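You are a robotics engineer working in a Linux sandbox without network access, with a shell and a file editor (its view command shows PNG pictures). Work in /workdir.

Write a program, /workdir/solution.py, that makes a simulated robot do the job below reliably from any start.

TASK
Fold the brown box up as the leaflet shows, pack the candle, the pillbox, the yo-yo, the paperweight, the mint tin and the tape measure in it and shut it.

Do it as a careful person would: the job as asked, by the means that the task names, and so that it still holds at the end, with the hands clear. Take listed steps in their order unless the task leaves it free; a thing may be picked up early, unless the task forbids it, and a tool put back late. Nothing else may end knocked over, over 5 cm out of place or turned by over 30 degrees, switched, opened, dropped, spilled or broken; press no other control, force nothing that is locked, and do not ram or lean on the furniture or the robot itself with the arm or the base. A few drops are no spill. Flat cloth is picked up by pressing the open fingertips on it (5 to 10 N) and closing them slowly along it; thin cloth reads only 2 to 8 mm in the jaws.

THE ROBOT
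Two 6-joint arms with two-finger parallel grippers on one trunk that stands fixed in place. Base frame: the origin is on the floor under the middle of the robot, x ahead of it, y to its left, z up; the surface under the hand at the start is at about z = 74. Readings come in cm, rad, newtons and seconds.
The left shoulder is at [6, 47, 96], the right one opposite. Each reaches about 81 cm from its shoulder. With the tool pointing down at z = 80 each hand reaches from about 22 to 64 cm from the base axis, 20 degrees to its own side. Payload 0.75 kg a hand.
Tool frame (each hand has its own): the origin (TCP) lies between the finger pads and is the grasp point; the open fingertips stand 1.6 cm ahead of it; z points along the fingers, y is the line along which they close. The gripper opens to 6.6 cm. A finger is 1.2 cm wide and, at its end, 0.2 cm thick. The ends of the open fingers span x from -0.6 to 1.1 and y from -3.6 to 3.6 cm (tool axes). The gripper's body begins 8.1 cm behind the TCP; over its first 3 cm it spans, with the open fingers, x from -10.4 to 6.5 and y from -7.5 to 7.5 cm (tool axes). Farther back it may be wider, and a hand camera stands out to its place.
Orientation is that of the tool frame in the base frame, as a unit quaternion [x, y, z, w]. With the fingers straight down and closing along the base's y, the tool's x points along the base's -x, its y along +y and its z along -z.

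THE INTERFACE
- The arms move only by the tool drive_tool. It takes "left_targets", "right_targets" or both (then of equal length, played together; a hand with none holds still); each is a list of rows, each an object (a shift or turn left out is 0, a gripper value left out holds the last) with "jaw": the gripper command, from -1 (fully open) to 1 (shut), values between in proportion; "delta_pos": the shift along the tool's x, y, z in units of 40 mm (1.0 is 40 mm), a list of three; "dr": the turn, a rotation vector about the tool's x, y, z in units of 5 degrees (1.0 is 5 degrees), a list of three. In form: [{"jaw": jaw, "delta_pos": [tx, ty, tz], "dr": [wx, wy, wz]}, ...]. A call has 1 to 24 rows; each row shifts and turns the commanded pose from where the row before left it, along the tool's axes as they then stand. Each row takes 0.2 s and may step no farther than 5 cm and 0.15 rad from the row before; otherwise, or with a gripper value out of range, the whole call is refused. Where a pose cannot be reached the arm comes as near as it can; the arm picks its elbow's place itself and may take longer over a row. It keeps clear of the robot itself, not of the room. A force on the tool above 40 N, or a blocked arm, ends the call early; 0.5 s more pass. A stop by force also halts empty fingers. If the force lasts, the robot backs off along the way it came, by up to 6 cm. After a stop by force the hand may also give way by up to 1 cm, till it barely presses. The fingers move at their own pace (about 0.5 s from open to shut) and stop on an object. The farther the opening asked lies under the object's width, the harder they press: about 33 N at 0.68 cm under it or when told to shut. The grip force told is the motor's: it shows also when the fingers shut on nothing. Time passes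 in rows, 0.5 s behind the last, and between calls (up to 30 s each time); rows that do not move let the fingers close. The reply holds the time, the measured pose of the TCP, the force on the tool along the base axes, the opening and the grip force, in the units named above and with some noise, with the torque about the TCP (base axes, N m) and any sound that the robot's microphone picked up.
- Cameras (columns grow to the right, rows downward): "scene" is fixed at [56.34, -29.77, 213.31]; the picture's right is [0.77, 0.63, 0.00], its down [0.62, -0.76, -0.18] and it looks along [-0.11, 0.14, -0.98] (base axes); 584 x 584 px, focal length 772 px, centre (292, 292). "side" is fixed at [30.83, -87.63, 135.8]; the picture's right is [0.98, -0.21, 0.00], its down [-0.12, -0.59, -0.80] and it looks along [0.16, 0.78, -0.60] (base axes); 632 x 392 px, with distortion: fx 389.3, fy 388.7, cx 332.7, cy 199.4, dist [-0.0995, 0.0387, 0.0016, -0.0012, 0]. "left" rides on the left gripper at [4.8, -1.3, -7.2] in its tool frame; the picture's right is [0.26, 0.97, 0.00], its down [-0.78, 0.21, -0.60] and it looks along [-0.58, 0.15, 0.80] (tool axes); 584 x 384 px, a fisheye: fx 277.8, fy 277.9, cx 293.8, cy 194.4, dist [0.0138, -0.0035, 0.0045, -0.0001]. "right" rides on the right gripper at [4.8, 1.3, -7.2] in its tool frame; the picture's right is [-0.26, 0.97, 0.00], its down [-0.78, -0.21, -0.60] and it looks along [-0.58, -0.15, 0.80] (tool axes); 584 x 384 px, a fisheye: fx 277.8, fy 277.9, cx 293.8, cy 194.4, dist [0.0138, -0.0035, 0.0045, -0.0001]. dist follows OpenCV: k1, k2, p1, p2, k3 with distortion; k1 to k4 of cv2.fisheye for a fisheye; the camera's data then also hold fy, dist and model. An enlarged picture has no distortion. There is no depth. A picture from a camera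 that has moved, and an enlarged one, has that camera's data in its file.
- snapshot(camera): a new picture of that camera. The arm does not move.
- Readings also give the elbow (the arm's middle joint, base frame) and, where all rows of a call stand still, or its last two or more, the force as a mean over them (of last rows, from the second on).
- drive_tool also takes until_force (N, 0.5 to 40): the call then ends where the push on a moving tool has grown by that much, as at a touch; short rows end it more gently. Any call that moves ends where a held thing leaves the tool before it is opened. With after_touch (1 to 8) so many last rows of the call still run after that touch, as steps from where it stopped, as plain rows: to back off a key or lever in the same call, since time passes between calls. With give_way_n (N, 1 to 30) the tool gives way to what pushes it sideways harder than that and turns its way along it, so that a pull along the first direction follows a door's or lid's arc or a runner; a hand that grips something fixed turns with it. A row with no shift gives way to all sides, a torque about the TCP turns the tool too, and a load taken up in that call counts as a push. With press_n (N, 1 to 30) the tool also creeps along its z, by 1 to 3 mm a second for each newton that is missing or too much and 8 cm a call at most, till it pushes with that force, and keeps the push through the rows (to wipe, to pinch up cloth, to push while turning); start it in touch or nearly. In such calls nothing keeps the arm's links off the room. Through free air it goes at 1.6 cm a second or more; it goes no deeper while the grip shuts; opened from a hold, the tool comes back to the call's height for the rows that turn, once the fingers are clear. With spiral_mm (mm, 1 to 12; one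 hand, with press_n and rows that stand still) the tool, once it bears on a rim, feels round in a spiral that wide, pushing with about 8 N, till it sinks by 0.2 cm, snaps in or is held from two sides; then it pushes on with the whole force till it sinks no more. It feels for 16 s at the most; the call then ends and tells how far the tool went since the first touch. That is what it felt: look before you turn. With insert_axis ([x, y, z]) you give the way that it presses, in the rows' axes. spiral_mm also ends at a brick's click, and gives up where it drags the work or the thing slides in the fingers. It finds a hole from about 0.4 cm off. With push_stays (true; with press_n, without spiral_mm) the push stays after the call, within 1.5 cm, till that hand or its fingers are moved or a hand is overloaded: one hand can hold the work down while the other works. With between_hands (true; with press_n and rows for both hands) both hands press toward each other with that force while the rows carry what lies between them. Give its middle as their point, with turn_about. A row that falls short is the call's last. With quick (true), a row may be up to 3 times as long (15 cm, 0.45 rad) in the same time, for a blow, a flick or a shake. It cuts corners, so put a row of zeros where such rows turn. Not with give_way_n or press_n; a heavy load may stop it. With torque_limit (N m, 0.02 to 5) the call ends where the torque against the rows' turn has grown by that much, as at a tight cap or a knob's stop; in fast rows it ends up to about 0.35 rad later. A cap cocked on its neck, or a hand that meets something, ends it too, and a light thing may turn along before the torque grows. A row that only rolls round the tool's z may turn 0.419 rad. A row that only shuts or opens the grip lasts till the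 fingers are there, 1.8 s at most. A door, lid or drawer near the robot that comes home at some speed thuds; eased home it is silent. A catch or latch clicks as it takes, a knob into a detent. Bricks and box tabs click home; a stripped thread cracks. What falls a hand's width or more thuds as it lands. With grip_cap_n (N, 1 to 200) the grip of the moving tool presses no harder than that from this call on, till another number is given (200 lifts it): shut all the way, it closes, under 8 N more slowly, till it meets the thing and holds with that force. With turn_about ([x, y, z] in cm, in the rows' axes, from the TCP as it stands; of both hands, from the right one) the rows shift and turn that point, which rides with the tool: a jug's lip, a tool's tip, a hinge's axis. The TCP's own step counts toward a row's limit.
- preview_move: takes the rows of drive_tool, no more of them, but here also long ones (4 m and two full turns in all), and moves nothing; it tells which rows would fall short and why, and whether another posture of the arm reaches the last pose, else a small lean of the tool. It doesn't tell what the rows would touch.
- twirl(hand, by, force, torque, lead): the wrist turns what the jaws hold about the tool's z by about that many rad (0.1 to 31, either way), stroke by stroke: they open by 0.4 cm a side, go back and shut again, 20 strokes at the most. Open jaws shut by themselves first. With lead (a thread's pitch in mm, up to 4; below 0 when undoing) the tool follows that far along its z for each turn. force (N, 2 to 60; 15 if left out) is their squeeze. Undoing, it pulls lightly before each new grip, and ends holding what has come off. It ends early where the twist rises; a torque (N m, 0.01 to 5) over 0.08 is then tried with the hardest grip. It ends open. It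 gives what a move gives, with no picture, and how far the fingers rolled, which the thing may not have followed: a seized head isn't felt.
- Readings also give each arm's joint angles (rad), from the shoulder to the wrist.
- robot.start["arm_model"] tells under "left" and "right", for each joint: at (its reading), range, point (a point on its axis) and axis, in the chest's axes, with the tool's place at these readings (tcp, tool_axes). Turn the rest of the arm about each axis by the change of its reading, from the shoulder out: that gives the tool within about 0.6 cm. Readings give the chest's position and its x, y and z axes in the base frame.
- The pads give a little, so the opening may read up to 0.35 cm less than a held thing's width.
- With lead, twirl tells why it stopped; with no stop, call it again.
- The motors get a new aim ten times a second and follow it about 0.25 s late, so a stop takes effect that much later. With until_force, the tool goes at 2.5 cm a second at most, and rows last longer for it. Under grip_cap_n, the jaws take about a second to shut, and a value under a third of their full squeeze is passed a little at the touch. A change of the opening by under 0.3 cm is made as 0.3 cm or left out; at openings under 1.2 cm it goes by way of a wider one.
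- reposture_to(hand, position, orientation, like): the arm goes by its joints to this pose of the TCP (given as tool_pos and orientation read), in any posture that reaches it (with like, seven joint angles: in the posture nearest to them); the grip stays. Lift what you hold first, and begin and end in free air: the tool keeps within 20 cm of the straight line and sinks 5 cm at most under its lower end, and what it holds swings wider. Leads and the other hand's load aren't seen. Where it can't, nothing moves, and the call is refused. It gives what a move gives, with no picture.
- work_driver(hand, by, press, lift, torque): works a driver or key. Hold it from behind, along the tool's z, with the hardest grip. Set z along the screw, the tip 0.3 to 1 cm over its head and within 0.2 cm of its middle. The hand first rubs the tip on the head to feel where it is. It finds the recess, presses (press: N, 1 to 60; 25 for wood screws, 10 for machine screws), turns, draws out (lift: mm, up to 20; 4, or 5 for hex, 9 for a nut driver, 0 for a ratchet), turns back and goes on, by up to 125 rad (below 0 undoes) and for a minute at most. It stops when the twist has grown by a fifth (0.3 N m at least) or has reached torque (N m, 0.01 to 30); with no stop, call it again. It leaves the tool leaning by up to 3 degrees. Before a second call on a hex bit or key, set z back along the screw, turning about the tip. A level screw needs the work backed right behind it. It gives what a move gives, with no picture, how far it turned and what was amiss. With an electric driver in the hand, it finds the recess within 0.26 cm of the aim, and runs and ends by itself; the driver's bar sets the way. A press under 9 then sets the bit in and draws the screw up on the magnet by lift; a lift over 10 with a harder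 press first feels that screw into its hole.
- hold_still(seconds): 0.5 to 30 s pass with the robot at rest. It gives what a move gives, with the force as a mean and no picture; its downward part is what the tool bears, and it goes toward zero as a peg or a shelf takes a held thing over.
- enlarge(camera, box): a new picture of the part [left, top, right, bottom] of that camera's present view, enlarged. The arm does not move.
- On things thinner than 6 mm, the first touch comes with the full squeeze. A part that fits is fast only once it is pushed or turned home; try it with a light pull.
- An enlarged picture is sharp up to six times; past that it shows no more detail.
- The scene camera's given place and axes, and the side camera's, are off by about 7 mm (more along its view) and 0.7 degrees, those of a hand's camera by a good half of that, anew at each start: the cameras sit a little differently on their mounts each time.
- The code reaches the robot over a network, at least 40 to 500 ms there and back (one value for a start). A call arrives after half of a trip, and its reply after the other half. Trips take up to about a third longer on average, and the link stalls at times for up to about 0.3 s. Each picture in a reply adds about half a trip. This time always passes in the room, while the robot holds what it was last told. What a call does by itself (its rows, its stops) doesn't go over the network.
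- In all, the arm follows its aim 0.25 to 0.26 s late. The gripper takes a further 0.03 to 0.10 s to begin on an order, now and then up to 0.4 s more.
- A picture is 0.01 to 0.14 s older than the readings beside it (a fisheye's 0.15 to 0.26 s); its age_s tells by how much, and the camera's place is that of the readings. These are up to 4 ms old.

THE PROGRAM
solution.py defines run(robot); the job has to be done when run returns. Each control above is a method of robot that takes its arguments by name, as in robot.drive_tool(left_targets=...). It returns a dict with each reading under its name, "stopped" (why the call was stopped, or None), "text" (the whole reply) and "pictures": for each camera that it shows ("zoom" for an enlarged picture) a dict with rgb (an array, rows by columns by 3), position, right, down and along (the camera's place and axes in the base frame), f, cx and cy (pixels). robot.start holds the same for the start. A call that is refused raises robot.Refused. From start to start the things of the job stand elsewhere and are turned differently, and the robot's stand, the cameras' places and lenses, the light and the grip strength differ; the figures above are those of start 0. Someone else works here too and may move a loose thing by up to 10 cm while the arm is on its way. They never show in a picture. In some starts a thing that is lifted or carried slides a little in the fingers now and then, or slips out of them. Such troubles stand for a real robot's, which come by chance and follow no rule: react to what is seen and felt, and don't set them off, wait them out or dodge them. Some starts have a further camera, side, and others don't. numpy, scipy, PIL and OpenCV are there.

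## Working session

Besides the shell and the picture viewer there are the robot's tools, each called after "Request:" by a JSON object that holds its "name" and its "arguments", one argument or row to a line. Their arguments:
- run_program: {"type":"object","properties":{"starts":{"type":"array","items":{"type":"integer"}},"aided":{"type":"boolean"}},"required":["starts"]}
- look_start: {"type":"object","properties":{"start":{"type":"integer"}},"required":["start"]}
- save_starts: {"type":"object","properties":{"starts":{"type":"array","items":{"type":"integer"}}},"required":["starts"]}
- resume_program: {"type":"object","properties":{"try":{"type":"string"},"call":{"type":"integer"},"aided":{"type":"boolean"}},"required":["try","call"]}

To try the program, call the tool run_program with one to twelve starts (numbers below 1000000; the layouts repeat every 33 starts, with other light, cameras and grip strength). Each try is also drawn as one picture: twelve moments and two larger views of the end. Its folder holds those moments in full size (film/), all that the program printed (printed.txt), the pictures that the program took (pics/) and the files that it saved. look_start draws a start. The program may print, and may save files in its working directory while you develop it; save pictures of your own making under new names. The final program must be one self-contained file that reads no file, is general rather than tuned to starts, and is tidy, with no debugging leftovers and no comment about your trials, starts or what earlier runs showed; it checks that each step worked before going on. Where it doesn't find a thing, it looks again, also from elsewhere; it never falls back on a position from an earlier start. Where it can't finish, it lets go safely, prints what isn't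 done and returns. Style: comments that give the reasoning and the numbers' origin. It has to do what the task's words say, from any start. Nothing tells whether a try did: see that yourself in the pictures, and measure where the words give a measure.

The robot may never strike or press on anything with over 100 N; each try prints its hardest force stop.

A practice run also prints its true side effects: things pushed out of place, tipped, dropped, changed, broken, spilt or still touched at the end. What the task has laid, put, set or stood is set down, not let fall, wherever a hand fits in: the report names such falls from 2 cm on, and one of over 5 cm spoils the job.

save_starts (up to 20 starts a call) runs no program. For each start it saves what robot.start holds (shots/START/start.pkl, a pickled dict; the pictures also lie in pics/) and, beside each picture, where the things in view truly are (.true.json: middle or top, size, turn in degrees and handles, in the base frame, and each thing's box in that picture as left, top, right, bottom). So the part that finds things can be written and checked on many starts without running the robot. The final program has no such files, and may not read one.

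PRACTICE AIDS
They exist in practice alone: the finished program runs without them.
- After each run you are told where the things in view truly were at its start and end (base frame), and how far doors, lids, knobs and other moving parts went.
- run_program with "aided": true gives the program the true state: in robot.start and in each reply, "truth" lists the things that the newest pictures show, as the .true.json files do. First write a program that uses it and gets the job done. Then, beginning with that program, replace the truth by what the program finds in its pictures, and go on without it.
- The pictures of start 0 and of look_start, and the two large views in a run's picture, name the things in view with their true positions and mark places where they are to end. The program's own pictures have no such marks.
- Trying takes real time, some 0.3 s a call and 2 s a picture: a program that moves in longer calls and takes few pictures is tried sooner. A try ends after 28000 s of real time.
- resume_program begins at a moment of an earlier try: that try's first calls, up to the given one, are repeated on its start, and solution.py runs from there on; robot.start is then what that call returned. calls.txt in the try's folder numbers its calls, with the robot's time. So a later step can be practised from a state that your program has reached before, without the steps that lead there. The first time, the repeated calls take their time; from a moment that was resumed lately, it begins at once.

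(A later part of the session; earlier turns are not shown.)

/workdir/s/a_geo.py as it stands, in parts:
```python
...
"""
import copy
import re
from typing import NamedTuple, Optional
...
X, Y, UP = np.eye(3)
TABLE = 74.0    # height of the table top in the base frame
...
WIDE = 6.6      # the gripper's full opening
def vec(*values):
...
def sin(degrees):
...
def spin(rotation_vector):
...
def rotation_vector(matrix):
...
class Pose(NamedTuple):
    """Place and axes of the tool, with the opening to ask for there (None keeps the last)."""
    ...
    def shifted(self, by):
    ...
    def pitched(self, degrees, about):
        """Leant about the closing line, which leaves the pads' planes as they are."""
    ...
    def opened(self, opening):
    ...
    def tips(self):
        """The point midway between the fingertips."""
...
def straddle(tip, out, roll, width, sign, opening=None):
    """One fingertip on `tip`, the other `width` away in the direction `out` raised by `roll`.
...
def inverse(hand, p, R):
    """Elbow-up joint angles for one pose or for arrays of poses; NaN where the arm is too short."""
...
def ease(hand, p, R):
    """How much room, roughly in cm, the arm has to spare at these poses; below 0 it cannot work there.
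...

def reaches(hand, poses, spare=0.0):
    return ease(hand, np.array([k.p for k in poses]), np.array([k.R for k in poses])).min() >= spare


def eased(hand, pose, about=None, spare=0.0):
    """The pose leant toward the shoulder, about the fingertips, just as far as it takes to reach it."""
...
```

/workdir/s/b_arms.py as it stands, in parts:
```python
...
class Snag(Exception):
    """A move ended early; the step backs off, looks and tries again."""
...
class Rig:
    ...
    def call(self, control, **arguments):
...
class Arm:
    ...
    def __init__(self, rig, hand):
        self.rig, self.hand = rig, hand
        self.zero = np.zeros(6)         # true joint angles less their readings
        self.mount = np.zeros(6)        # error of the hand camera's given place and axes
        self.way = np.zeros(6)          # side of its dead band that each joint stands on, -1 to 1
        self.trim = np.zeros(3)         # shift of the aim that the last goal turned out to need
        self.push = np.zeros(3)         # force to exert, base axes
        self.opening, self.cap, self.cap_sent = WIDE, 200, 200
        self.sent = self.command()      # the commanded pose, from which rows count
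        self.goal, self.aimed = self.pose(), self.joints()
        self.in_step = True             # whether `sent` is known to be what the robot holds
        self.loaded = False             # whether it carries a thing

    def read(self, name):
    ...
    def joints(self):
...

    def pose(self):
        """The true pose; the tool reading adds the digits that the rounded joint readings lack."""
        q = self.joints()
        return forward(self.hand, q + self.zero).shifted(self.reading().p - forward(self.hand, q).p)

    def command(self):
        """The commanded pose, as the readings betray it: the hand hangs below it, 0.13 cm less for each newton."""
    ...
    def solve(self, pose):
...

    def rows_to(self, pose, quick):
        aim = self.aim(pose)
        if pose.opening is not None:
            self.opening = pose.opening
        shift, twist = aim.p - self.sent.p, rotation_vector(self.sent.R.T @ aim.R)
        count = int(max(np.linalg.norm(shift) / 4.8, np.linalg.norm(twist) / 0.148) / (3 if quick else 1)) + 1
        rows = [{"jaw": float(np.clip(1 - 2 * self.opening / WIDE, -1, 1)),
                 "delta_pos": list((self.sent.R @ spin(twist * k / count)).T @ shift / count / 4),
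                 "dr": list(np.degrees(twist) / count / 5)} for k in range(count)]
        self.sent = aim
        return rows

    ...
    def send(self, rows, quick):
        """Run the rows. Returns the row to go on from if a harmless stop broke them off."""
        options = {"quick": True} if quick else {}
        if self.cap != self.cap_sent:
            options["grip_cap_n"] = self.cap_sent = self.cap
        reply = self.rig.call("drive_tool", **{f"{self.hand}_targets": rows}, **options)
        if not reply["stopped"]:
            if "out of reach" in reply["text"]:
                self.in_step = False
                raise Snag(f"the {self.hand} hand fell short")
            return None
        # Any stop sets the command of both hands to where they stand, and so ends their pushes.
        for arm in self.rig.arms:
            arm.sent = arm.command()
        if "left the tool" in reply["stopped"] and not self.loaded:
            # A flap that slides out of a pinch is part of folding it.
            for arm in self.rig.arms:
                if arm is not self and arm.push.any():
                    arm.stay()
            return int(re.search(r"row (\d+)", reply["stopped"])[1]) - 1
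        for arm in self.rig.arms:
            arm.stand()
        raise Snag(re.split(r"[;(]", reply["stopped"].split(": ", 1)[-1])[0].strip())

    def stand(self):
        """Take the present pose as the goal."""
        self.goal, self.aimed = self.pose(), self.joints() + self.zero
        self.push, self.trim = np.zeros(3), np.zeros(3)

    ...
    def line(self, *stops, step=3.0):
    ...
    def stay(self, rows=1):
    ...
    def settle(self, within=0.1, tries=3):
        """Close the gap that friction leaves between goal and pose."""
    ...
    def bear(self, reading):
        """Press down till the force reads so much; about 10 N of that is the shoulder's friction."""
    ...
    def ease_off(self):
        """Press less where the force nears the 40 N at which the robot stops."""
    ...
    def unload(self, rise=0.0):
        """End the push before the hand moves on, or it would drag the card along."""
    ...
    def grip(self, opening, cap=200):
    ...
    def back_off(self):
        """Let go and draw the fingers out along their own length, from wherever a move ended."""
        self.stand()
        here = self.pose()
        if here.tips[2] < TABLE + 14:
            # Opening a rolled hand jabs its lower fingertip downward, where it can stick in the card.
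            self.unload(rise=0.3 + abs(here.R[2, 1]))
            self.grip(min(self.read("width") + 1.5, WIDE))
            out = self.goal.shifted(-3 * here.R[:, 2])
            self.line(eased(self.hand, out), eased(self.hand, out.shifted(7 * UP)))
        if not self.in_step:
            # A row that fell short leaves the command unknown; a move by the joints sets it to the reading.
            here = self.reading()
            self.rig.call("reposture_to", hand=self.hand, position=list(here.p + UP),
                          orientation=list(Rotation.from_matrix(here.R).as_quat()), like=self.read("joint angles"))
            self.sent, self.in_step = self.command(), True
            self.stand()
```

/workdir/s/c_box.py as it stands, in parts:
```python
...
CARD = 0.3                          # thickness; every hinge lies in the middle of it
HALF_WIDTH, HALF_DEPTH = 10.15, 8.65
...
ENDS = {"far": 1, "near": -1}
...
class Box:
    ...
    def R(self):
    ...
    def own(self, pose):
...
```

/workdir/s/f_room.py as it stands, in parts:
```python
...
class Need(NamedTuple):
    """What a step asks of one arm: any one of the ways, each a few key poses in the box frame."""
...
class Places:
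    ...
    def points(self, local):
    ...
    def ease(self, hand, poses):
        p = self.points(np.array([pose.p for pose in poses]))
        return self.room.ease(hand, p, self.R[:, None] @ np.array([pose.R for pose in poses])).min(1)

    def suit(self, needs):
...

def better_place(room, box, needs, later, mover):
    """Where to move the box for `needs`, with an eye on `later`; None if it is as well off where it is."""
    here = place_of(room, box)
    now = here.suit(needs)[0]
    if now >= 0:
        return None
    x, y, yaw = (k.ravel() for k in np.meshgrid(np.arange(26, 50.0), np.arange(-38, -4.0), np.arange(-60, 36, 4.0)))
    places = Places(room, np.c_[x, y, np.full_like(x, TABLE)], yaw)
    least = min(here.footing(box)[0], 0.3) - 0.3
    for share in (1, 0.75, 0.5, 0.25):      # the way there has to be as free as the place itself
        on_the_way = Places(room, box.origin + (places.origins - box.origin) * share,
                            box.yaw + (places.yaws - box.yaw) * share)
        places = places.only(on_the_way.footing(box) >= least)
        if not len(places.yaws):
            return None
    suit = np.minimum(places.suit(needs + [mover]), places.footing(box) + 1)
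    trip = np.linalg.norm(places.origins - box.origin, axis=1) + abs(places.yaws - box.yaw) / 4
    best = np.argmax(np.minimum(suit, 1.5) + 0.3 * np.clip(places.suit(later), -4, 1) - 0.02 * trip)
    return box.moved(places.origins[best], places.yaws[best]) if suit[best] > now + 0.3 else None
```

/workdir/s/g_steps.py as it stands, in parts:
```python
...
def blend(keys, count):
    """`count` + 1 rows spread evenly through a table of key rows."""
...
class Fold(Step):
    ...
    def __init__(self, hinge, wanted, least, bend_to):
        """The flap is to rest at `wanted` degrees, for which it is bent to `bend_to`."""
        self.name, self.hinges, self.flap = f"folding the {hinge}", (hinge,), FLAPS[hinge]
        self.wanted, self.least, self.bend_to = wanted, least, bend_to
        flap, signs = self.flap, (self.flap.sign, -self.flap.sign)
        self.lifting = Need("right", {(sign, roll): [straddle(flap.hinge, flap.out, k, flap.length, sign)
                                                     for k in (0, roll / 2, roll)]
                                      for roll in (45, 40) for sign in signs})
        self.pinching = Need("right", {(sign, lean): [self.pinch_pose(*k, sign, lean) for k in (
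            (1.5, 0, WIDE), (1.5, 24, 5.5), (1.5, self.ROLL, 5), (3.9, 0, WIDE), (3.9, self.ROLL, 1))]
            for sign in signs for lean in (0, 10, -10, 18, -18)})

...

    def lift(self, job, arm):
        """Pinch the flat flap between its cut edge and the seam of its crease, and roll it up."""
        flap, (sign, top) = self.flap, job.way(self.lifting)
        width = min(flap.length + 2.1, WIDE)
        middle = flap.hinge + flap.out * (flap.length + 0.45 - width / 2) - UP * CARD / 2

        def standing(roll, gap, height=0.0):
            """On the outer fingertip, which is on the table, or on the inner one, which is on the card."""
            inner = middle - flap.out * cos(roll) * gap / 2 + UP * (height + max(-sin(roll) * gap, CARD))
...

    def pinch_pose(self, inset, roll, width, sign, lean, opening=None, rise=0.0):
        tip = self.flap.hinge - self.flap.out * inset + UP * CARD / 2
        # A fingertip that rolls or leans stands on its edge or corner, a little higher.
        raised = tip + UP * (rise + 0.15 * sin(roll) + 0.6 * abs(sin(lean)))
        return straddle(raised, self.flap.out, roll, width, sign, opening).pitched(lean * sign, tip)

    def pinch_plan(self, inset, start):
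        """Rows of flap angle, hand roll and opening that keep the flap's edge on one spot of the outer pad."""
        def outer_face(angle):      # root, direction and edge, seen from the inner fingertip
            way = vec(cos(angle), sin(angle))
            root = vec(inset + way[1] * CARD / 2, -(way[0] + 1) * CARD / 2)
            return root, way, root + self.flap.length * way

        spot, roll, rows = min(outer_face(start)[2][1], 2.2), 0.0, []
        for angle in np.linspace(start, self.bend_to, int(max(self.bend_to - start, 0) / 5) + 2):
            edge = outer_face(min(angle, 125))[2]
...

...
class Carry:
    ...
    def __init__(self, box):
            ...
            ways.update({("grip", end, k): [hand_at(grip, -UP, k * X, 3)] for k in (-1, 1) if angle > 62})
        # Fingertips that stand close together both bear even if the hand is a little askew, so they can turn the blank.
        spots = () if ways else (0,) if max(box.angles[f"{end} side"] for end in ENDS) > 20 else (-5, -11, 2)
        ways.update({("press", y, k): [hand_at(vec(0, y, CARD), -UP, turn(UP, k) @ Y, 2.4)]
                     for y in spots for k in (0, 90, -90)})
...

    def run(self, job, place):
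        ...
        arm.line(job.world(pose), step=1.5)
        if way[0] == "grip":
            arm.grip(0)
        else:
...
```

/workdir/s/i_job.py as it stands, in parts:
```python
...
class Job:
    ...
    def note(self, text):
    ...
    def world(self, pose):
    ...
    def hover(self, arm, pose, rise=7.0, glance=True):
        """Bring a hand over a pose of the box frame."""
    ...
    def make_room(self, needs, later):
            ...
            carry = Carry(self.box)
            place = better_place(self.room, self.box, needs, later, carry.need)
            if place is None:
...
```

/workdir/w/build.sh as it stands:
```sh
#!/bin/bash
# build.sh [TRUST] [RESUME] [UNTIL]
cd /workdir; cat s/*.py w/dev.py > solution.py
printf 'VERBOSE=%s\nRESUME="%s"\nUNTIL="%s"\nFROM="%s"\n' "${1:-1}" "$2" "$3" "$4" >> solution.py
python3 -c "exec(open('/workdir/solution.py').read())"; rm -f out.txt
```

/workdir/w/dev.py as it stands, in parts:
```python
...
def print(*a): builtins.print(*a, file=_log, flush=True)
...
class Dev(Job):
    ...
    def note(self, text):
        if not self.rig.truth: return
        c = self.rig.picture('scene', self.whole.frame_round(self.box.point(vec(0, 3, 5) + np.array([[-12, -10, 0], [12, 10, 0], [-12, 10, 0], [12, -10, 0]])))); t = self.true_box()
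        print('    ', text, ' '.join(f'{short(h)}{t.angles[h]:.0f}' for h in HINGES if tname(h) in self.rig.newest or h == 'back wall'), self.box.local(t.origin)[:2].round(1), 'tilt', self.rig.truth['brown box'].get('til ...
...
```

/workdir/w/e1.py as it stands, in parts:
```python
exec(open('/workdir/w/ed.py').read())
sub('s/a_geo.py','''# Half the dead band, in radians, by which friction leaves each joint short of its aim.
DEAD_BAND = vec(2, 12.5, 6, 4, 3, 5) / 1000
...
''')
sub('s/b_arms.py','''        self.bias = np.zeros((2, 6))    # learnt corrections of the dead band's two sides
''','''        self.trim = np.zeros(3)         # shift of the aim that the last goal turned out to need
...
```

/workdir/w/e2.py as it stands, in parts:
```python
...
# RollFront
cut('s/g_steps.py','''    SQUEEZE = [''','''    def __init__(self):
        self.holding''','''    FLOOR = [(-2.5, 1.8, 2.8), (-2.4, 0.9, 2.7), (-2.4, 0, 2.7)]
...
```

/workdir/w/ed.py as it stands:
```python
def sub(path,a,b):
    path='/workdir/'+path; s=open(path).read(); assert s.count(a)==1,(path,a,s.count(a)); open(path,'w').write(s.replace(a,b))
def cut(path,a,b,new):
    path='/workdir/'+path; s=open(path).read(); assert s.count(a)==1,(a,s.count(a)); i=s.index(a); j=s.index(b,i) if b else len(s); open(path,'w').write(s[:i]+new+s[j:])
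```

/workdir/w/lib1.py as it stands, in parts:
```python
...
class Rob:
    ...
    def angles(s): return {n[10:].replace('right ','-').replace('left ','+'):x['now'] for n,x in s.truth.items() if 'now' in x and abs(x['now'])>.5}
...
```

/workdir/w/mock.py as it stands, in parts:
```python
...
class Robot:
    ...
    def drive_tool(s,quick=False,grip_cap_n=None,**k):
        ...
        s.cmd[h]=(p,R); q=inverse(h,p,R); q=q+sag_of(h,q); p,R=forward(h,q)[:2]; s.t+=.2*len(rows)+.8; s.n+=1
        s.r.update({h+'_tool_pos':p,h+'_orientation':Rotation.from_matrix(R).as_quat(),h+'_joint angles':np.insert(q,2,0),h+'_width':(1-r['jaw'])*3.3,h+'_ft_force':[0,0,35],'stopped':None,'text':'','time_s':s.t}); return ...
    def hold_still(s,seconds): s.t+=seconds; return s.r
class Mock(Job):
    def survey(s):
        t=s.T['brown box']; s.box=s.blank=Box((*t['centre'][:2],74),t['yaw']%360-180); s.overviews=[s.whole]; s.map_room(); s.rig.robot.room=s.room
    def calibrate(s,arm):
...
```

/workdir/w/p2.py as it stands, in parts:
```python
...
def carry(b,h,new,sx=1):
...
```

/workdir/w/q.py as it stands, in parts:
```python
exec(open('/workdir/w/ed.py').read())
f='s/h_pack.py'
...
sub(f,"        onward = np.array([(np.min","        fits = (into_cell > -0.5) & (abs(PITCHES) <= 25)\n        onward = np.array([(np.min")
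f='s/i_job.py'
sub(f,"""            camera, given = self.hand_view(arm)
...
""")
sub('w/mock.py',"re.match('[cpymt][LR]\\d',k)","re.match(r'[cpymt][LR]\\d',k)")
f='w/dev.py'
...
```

```bash
cd /workdir; cat > /tmp/e.py <<'E'
exec(open('/workdir/w/ed.py').read())
G='s/g_steps.py'
cut(G,'''        self.lifting = Need("right", {(sign, roll)''','''        self.pinching = Need(''','''        self.lifting = Need("right", {
            (sign, lean, top): [self.pose(0.8, k, flap.length + 0.8, sign, lean) for k in (0, top / 2, top)]
            for lean in (0, 10, -10) for top in (45, 40) for sign in signs})
''')
s=open('/workdir/'+G).read().replace('self.pinch_pose(','self.pose(').replace('def pinch_pose(','def pose(');open('/workdir/'+G,'w').write(s)
cut(G,'''    def lift(self, job, arm):''','''    def pinch_plan(''','''    def pose(self, inset, roll, width, sign, lean, opening=None, rise=0.0):
        """The inner fingertip stands `inset` inside the crease."""
        tip = self.flap.hinge - self.flap.out * inset + UP * CARD / 2
        # A fingertip that rolls or leans stands on its edge or corner, a little higher.
        raised = tip + UP * (rise + 0.15 * sin(roll) + 0.6 * abs(sin(lean)))
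        return straddle(raised, self.flap.out, roll, width, sign, opening).pitched(lean * sign, tip)

    def lift(self, job, arm):
        """Pinch the flat flap between its cut edge and a fingertip inside its crease, and roll it up."""
        sign, lean, top = job.way(self.lifting)
        width = min(self.flap.length + 2.1, WIDE)

        def pose(roll, gap=width, opening=None, rise=0.0):
            inset = (width + gap) / 2 - self.flap.length - 0.45     # the outer tip starts 0.45 cm off the edge
            return job.world(self.pose(inset, roll, gap, sign, lean, opening, rise + max(-sin(roll) * gap - CARD, 0)))

        def tip_heights():
            here = arm.pose()
            return here.tips[2] + sign * here.R[2, 1] * width * vec(-0.5, 0.5)

        job.hover(arm, job.box.own(pose(2, opening=width)))
        arm.line(pose(2, rise=0.6))
        arm.settle()
        arm.push = -5 * UP
        arm.line(pose(2), step=0.4)
        arm.bear(24)
        # The inner tip has to bear, and the outer one to skim the table, or it misses the 3 mm edge. That is
        # finer than the hand's pose is known, so it rocks from one tip to the other and feels both heights.
        card = tip_heights()[0]
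        arm.follow(pose(roll) for roll in (-1, -4, -7, -7))
        skimming, roll = tip_heights()[1] - card + self.skim, -7
        for _ in range(2):
            roll += np.degrees((skimming - np.diff(tip_heights())[0]) / width)
            arm.follow([pose(roll)] * 2)
        held = arm.grip(0, cap=10)
        job.note(f"lift roll {roll:.1f} level {np.degrees((skimming - self.skim) / width):.1f} {np.degrees(np.diff(tip_heights())[0] / width):.1f} held {held}")
        if self.hinges == ("wall top",) and held < self.flap.length + 0.4:
            self.skim += 0.06       # the inner wall's crease must not be broken first; the other would then stay flat
            raise Snag("the inner fingertip slid over the crease")
        for part in np.split(np.linspace(roll, top, 10)[1:], 3):
            arm.ease_off()
            arm.follow(pose(roll, held) for roll in part)
        arm.unload(rise=0.5)
        arm.follow(job.world(self.pose(0, roll, gap, sign, lean, gap, 0.6))
                   for roll, gap in blend([(top, held), (10, WIDE)], 4)[1:])

''')
sub(G,'''        self.wanted, self.least, self.bend_to = wanted, least, bend_to
''','''        self.wanted, self.least, self.bend_to = wanted, least, bend_to
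        self.skim = 0.09        # about as far as a fingertip gives under the push
''')
# carry
sub(G,'''        # Fingertips that stand close together both bear even if the hand is a little askew, so they can turn the blank.
        spots = () if ways else (0,) if max(box.angles[f"{end} side"] for end in ENDS) > 20 else (-5, -11, 2)
''','''        self.turns = bool(ways)     # a pressed blank drags on the table too much for the fingertips to turn it
        spots = () if ways else (0,) if max(box.angles[f"{end} side"] for end in ENDS) > 20 else (-5, -11, 2)
''')
cut(G,'''        if way[0] == "grip":
            arm.grip(0)''',None,'''        goal = place.world(pose.opened(None))
        if self.turns:
            arm.grip(0)
            goal = goal.shifted(place.R @ X * (ENDS[way[1]] * HALF_WIDTH - pose.tips[0]))       # the pads right the wall
        else:
            arm.bear(19)
        job.box = place
        arm.line(goal, step=1)
        arm.settle(0.2)
        arm.unload()
        arm.grip(pose.opening)
''')
F='s/f_room.py'
sub(F,'def better_place(room, box, needs, later, mover):','def better_place(room, box, needs, later, carry):')
sub(F,'''    x, y, yaw = (k.ravel() for k in np.meshgrid(np.arange(26, 50.0), np.arange(-38, -4.0), np.arange(-60, 36, 4.0)))
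''','''    yaws = np.arange(-60, 36, 4.0) if carry.turns else box.yaw
    x, y, yaw = (k.ravel() for k in np.meshgrid(np.arange(26, 50.0), np.arange(-38, -4.0), yaws))
''')
sub(F,'needs + [mover]','needs + [carry.need]')
sub(F,'''        p = self.points(np.array([pose.p for pose in poses]))
        return self.room.ease(hand, p, self.R[:, None] @ np.array([pose.R for pose in poses])).min(1)
''','''        p, R = self.points(np.array([pose.p for pose in poses])), self.R[:, None] @ np.array([pose.R for pose in poses])
        return np.fmin(self.room.ease(hand, p, R).min(1), wrist_ease(inverse(hand, p, R)))
''')
sub('s/i_job.py','later, carry.need)','later, carry)')
A='s/a_geo.py'
sub(A,'''def reaches(''','''def wrist_ease(q):
    """As `ease`, for how near the wrist comes to straight between poses; it would have to spin round there."""
    bend = q[..., 4] * np.exp(1j * q[..., 3])
    way = np.roll(bend, -1, -1) - bend
    way[..., -1] = 0
    share = np.clip(-(bend * way.conj()).real / (abs(way) ** 2 + 1e-9), 0, 1)
    return (abs(bend + share * way).min(-1) - 0.27) * 12


def reaches(''')
B='s/b_arms.py'
cut(B,'''    def rows_to(self''','''        # Any stop sets''','''    def stations_to(self, pose, last, quick):
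        """The commanded poses, a row apart, that lead from the command `last` to `pose`."""
        aim = self.aim(pose)
        if pose.opening is not None:
            self.opening = pose.opening
        shift, twist = aim.p - last.p, rotation_vector(last.R.T @ aim.R)
        count = int(max(np.linalg.norm(shift) / 4.8, np.linalg.norm(twist) / 0.148) / (3 if quick else 1)) + 1
        return [Pose(last.p + shift * k, last.R @ spin(twist * k), self.opening)
                for k in np.arange(1, count + 1) / count]

    def follow(self, poses, quick=False):
        """Pass through the poses, about one to a row."""
        poses = list(poses)
        for pose in poses:
            self.solve(pose.shifted(self.trim))
        while poses:
            stations, owners = [], []
            while poses and len(stations) < 20:
                more = self.stations_to(poses[0], stations[-1] if stations else self.sent, quick)
                stations += more
                owners += [poses.pop(0)] * len(more)
            for first in range(0, len(stations), 24):
                row = self.send(stations[first:first + 24], quick)
                if row is not None:
                    poses = owners[first + row:] + poses
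                    self.aimed = self.joints() + self.zero
                    break

    def send(self, stations, quick):
        """Drive through the stations. Returns the one to go on from if a harmless stop broke the call off."""
        rows = [{"jaw": float(np.clip(1 - 2 * b.opening / WIDE, -1, 1)), "delta_pos": list((b.p - a.p) @ a.R / 4),
                 "dr": list(np.degrees(rotation_vector(a.R.T @ b.R)) / 5)}
                for a, b in zip([self.sent] + stations, stations)]
        options = {"quick": True} if quick else {}
        if self.cap != self.cap_sent:
            options["grip_cap_n"] = self.cap_sent = self.cap
        reply = self.rig.call("drive_tool", **{f"{self.hand}_targets": rows}, **options)
        if not reply["stopped"]:
            short = re.search(r"out of reach.*?row (\\d+)", reply["text"])       # such a row is the call's last
            self.sent = stations[int(short[1]) - 1 if short else -1]
            if short:
                self.in_step = False
                raise Snag(f"the {self.hand} hand fell short")
            return None
''')
cut(B,'''        if here.tips[2] < TABLE + 14:''','''        if not self.in_step:''','''        if here.tips[2] < TABLE + 14:
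            # Opening a rolled hand jabs its lower fingertip downward, where it can stick in the card.
            up = here.shifted((0.3 + abs(here.R[2, 1])) * UP)
            up, out = up.opened(min(self.read("width") + 1.5, WIDE)), up.shifted(-3 * here.R[:, 2])
            for stops in ([up.opened(None)] * 2, [up] * 2, [eased(self.hand, out)], [eased(self.hand, out.shifted(7 * UP))]):
                with contextlib.suppress(Snag):     # each part of the way out is worth trying
                    self.line(*stops)
''')
sub(A,'import copy\n','import contextlib\nimport copy\n')
E
python3 /tmp/e.py; grep -n "short\|sent" s/b_arms.py | head -30; grep -h "out of reach" runs/07*/out.txt | cut -c1-220 | sed 's/^ *[0-9]* //' | sort | uniq | head -12
```

```text
48:        self.opening, self.cap, self.cap_sent = WIDE, 200, 200
49:        self.sent = self.command()      # the commanded pose, from which rows count
51:        self.in_step = True             # whether `sent` is known to be what the robot holds
121:                more = self.stations_to(poses[0], stations[-1] if stations else self.sent, quick)
135:                for a, b in zip([self.sent] + stations, stations)]
137:        if self.cap != self.cap_sent:
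138:            options["grip_cap_n"] = self.cap_sent = self.cap
141:            short = re.search(r"out of reach.*?row (\d+)", reply["text"])       # such a row is the call's last
142:            self.sent = stations[int(short[1]) - 1 if short else -1]
143:            if short:
145:                raise Snag(f"the {self.hand} hand fell short")
149:            arm.sent = arm.command()
161:        """Take the present pose as the goal."""
247:            # A row that fell short leaves the command unknown; a move by the joints sets it to the reading.
251:            self.sent, self.in_step = self.command(), True
["right hand out of reach, approached as far as the arm can: row 1 (row 1: the arm can't take that pose from this posture; short by 2.6 cm and 0.017 rad)"]
["right hand out of reach, approached as far as the arm can: row 1 (row 1: the arm would meet the robot's body; short by 0.3 cm and 0.087 rad)"]
["right hand out of reach, approached as far as the arm can: row 3 (row 3: the arm can't take that pose from this posture; short by 0.4 cm and 0.035 rad)"]
["right hand out of reach, approached as far as the arm can: row 4 (row 4: the arm would meet the robot's body; short by 0.4 cm and 0.07 rad)"]
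["right hand out of reach, approached as far as the arm can: row 6 (row 6: the arm can't take that pose from this posture; short by 0.4 cm and 0.017 rad)"]
['right hand out of reach, approached as far as the arm can: row 1 (row 1: joint 2 at its end (1 is at the shoulder); short by 0.4 cm and 0.0 rad)']
['right hand out of reach, approached as far as the arm can: row 2 (row 2: joint 2 at its end (1 is at the shoulder); short by 0.5 cm and 0.0 rad)']
['right hand out of reach, approached as far as the arm can: row 9 (row 9: the arm would meet the other arm; short by 0.5 cm and 0.017 rad)']
['right hand out of reach, approached as far as the arm can: row 9 (row 9: the arm would meet the other arm; short by 1.0 cm and 0.035 rad)']
['right hand out of reach, approached as far as the arm can: row 9 (row 9: the arm would meet the other arm; short by 1.1 cm and 0.035 rad)']
```

```bash
cd /workdir; cat > /tmp/e.py <<'E'
exec(open('/workdir/w/ed.py').read())
B='s/b_arms.py'
cut(B,'''        if not reply["stopped"]:
''','''    def stand(self):''','''        short = re.search(r"out of reach.*", reply["text"])       # a row that falls short is the call's last
        trouble = reply["stopped"] or (short and short[0])
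        where = re.search(r"row (\\d+)", trouble or "")
        row = min(int(where[1]) if where else len(rows), len(rows)) - 1
        self.sent = stations[row]
        if not trouble:
            return None
        self.opening = self.sent.opening
        if not reply["stopped"]:
            self.in_step = False
            raise Snag(f"the {self.hand} hand fell short")
        # Any stop sets the command of both hands to where they stand, and so ends their pushes.
        for arm in self.rig.arms:
            arm.sent = arm.command()
        if "left the tool" in trouble and not self.loaded:
            # A flap that slides out of a pinch is part of folding it.
            for arm in self.rig.arms:
                if arm is not self and arm.push.any():
                    arm.stay()
            return row
        for arm in self.rig.arms:
            arm.stand()
        raise Snag(re.split(r"[;(]", trouble.split(": ", 1)[-1])[0].strip())

''')
sub(B,'''        self.stand()
        here = self.pose()
        if here.tips''','''        self.stand()
        here, self.cap = self.pose(), 200
        if here.tips''')
sub('w/dev.py','''        if not self.rig.truth: return
        c = self.rig.picture''','''        if text[:4] == 'lift': return print('    ', text)
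        if not self.rig.truth: return
        c = self.rig.picture''')
sub('w/mock.py',"class Mock(Job):\n","class Mock(Job):\n    def note(s,t): pass\n")
E
python3 /tmp/e.py; w/build.sh 1 "" "" ""; head -12 w/load.py | cut -c1-200; (python3 w/mock.py 0 1 2 3 4 5 6 7 8 9 > /tmp/m1 2>&1 & python3 w/mock.py 10 11 12 13 14 15 16 17 18 19 > /tmp/m2 2>&1; wait); cat /tmp/m1 /tmp/m2 | cut -c1-420
```

```text
import pickle,json,glob,sys,time,os
for f in sorted(glob.glob('/workdir/s/*.py')): exec(compile(open(f).read(),f,'exec'))
sys.path.insert(0,'/workdir/w'); from mont import mont
np.set_printoptions(precision=2,suppress=True,linewidth=200)
def bodies_of(r): return np.concatenate([body_of(h,vec(*r[h+'_joint angles'])[[0,1,3,4,5,6]],r[h+'_width']) for h in('right','left')])
def start(s):
    st=pickle.load(open(f'/workdir/shots/{s}/start.pkl','rb'))
    T={t['name']:t for f in glob.glob(f'/workdir/shots/{s}/pics/*.true.json') for t in json.load(open(f))['things']}
    return st,T
def draw(cam,box,scale=1):
    im=cv2.resize(np.ascontiguousarray(cam.image[...,::-1]).astype(np.uint8),None,fx=scale,fy=scale); L=Lines(cam,box)
    for u,p,s in zip(L.pixels,L.polarity,L.support(1)):
Stopped (the inner fingertip slid over the crease); looking again.
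0 t1243 n521 cpu13 Earbei>(38,-19,8) RollFriis>(39,-11,8) Shutstl>(38,-8,8) maxpitch 25 | BAD Foldtfs:-1.5/5.9 | GAP RollFriis:-2.1
Stopped (the inner fingertip slid over the crease); looking again.
1 t1289 n540 cpu14 Earbei>(37,-16,-4) RollFriis>(41,-11,-4) BackEatbe>(41,-11,12) Shutstl>(38,-8,8) maxpitch 10 | BAD Foldtfs:-1.5/8.2 | GAP RollFriis:-2.5
Stopped (the inner fingertip slid over the crease); looking again.
2 t1290 n536 cpu14 Foldtfs>(43,-9,-12) Earbei>(37,-15,-12) RollFriis>(39,-12,4) Shutstl>(38,-9,4) maxpitch 30 | BAD Foldtwt:-1.5/9.0 | GAP RollFriis:-1.9
Stopped (the inner fingertip slid over the crease); looking again.
Stopped (a pose is out of the left arm's reach); looking again.
Stopped (a pose is out of the left arm's reach); looking again.
Stopped (a pose is out of the left arm's reach); looking again.
Stopped (a pose is out of the left arm's reach); looking again.
Stopped (a pose is out of the left arm's reach); looking again.
3 t1065 n487 cpu20 cal6 cal>(26,-31,-53) cal4 Foldtns>(32,-37,-60) Earbei>(41,-33,-60) RaiseFtfw>(26,-38,-60) RaiseFtfw>(26,-29,-32) [RaiseFtfw -5.0] [RaiseFtfw -0.8] RollFriis>(31,-24,-40) [RollFriis -5.9] Foldtfw>(34,-25,-24) Foldtnw>(49,-35,-60) [Foldtnw -0.4] Foldftt>(49,-29,-48) [BackEatbe -25.6] [RaiseBtbw -4.6] [RaiseBtbw -25.6] Packttm>(26,-36,-12) Packttm>(32,-28,-8) Packttm>(32,-28,-4) Shutstl>(26,-22,4) [S
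Stopped (the inner fingertip slid over the crease); looking again.
4 t1307 n552 cpu14 cal>(40,-17,20) Earfei>(41,-17,-16) Earfei>(36,-20,-8) RollFriis>(41,-11,-4) BackEatbe>(39,-12,8) Shutstl>(38,-9,8) maxpitch 15 | BAD Foldtfs:-1.5/9.0 | GAP RollFriis:-2.5
Stopped (the inner fingertip slid over the crease); looking again.
5 t1255 n525 cpu14 Foldtfs>(40,-12,0) Earfei>(38,-19,0) RollFriis>(39,-12,4) Shutstl>(38,-9,4) maxpitch 25 | BAD Foldtfs:-1.0/9.0 | GAP RollFriis:-1.9
Stopped (the inner fingertip slid over the crease); looking again.
6 t1327 n550 cpu18 cal>(40,-17,23) Earfei>(41,-16,-12) Earfei>(38,-17,-12) RollFriis>(41,-11,-4) BackEatbe>(41,-11,12) Shutstl>(38,-9,8) maxpitch 10 | BAD Foldtfs:-1.5/9.0 | GAP RollFriis:-2.5
Stopped (the inner fingertip slid over the crease); looking again.
7 t1250 n524 cpu19 Earfei>(36,-15,-8) RollFriis>(39,-12,4) Shutstl>(38,-9,4) maxpitch 10 | BAD  | GAP RollFriis:-1.9
Stopped (the inner fingertip slid over the crease); looking again.
8 t1269 n531 cpu16 cal>(42,-14,1) Earbei>(38,-18,0) RollFriis>(39,-12,4) Shutstl>(38,-9,4) maxpitch 5 | BAD Foldtfs:-1.5/8.3 | GAP RollFriis:-1.9
Stopped (the inner fingertip slid over the crease); looking again.
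9 t1310 n539 cpu17 Earfei>(37,-16,-12) RollFriis>(41,-11,-4) BackEatbe>(41,-11,12) Shutstl>(38,-9,8) maxpitch 15 | BAD  | GAP RollFriis:-2.5
Stopped (the inner fingertip slid over the crease); looking again.
10 t1309 n544 cpu14 cal>(46,-12,-32) Earfei>(38,-18,-8) RollFriis>(41,-11,-4) BackEatbe>(41,-11,12) Shutstl>(38,-9,8) maxpitch 25 | BAD  | GAP RollFriis:-2.5
Stopped (the inner fingertip slid over the crease); looking again.
11 t1277 n535 cpu15 cal>(43,-20,-29) Foldtwt>(42,-21,-20) RaiseFtfw>(35,-24,8) RollFriis>(38,-13,4) Packttm>(37,-13,32) Shutstl>(36,-11,8) maxpitch 35 | BAD Foldtwt:-1.5/5.2 | GAP RollFriis:-2.6
Stopped (the inner fingertip slid over the crease); looking again.
12 t1300 n545 cpu16 cal>(37,-21,17) Foldtns>(43,-27,-32) RaiseFtfw>(35,-20,-12) RollFriis>(35,-12,32) BackEatbe>(35,-15,16) Shutstl>(33,-13,4) maxpitch 40 | BAD Foldtfw:-1.1/6.4 | GAP RollFriis:-1.6
Stopped (the inner fingertip slid over the crease); looking again.
13 t1244 n529 cpu18 Foldtns>(41,-13,0) Earbei>(37,-17,0) RollFriis>(39,-12,4) Shutstl>(38,-9,4) maxpitch 10 | BAD  | GAP RollFriis:-1.9
Stopped (the inner fingertip slid over the crease); looking again.
14 t1311 n546 cpu14 Foldtns>(42,-10,-2) Earbei>(37,-16,-4) RollFriis>(41,-11,-4) BackEatbe>(41,-11,12) Shutstl>(38,-9,8) maxpitch 10 | BAD Foldtfs:-1.5/2.3 | GAP RollFriis:-2.5
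Stopped (the inner fingertip slid over the crease); looking again.
15 t1336 n556 cpu15 cal>(44,-14,4) Foldtfs>(43,-15,-4) Earbei>(41,-22,-4) RaiseFtfw>(40,-20,8) RollFriis>(41,-10,8) Packttm>(41,-12,16) Shutstl>(41,-7,8) maxpitch 15 | BAD Foldtfs:-1.5/8.8 | GAP RollFriis:-2.1
Stopped (the inner fingertip slid over the crease); looking again.
16 t1299 n540 cpu17 Earfei>(37,-16,-12) RollFriis>(41,-11,-4) BackEatbe>(41,-11,12) Shutstl>(38,-9,8) maxpitch 20 | BAD Foldtfs:-1.5/3.6 | GAP RollFriis:-2.5
Stopped (the inner fingertip slid over the crease); looking again.
17 t1304 n542 cpu16 Foldtns>(42,-8,-9) Earbei>(37,-16,-8) RollFriis>(41,-11,-4) BackEatbe>(41,-11,12) Shutstl>(38,-9,8) maxpitch 10 | BAD  | GAP RollFriis:-2.5
Stopped (the inner fingertip slid over the crease); looking again.
Stopped (a pose is out of the left arm's reach); looking again.
18 t1278 n544 cpu19 cal>(43,-21,15) Earfei>(47,-22,-20) Earfei>(40,-23,16) RaiseFtfw>(40,-21,20) RollFriis>(39,-13,4) [RollFriis -0.4] Packttm>(42,-18,4) Shutstl>(39,-12,12) [Shutstl -1.0] maxpitch 35 | BAD Foldtfs:-1.5/9.0 | GAP RollFriis:-2.5
Stopped (the inner fingertip slid over the crease); looking again.
19 t1302 n546 cpu17 cal>(44,-14,8) Foldtfs>(43,-15,-4) Earbei>(41,-22,-4) RaiseFtfw>(41,-19,8) RollFriis>(41,-11,4) Packttm>(42,-10,20) Shutstl>(42,-6,12) maxpitch 25 | BAD Foldtfs:-1.5/9.0 | GAP RollFriis:-2.5
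```

```bash
cd /workdir; cat > /tmp/e.py <<'E'
exec(open('/workdir/w/ed.py').read())
G='s/g_steps.py'
sub(G,'for k in (0, top / 2, top)]','for k in (-6, top / 2, top)]')
sub(G,'''(-1, -4, -7, -7))
        skimming, roll = tip_heights()[1] - card + self.skim, -7''','''(-1, -4, -6, -6))
        skimming, roll = tip_heights()[1] - card + self.skim, -6''')
sub('w/mock.py',"h+'_width':(1-r['jaw'])*3.3,","h+'_width':max((1-r['jaw'])*3.3,5.3*(s.tag[:4]=='Fold' and r['jaw']==1 and grip_cap_n!=20)),")
E
python3 /tmp/e.py; w/build.sh 1 "" "" ""; cat w/t12.py | head -30; ls shots/3/pics
```

```text
exec(open('/workdir/w/load.py').read())
ims=[]
for n in map(int,sys.argv[1:]):
    st,T=start(n); c=Camera(st['pictures']['scene'],bodies_of(st)); t=T['brown box']; b=Box((*t['centre'][:2],74),t['yaw']%360-180); room=Room([c],b); g=room.grid
    im=np.clip(g.view(c,74),0,255).astype(np.uint8); im=cv2.resize(im,None,fx=1.5,fy=1.5)
    for lev,col in((.5,(0,255,255)),(4.2,(255,0,0)),(9,(255,0,255))):
        cs=cv2.findContours(cv2.resize((room.height>lev).astype(np.uint8),None,fx=1.5,fy=1.5),cv2.RETR_LIST,cv2.CHAIN_APPROX_NONE)[0]; cv2.drawContours(im,cs,-1,col,1)
    for h in SIDE: cv2.circle(im,tuple(int(k) for k in g.cells(shoulder(h))*1.5),int(60/.4*1.5),(0,255,0),1)
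    e=(abs(room.support(g.xy))<.25); im[cv2.resize(e.astype(np.uint8),None,fx=1.5,fy=1.5)>0]=(255,255,0)
    im=np.ascontiguousarray(im.transpose(1,0,2)[::-1,::-1,::-1]); cv2.putText(im,str(n),(3,20),0,.7,(0,255,255),2); ims.append(im)
while len(ims)%2: ims.append(ims[0]*0)
cv2.imwrite('w/m.png',np.vstack([np.hstack(ims[i:i+2]) for i in range(0,len(ims),2)]))
000_left.json
000_left.png
000_left.true.json
000_right.json
000_right.png
000_right.true.json
000_scene.json
000_scene.png
000_scene.true.json
000_side.json
000_side.png
000_side.true.json
```

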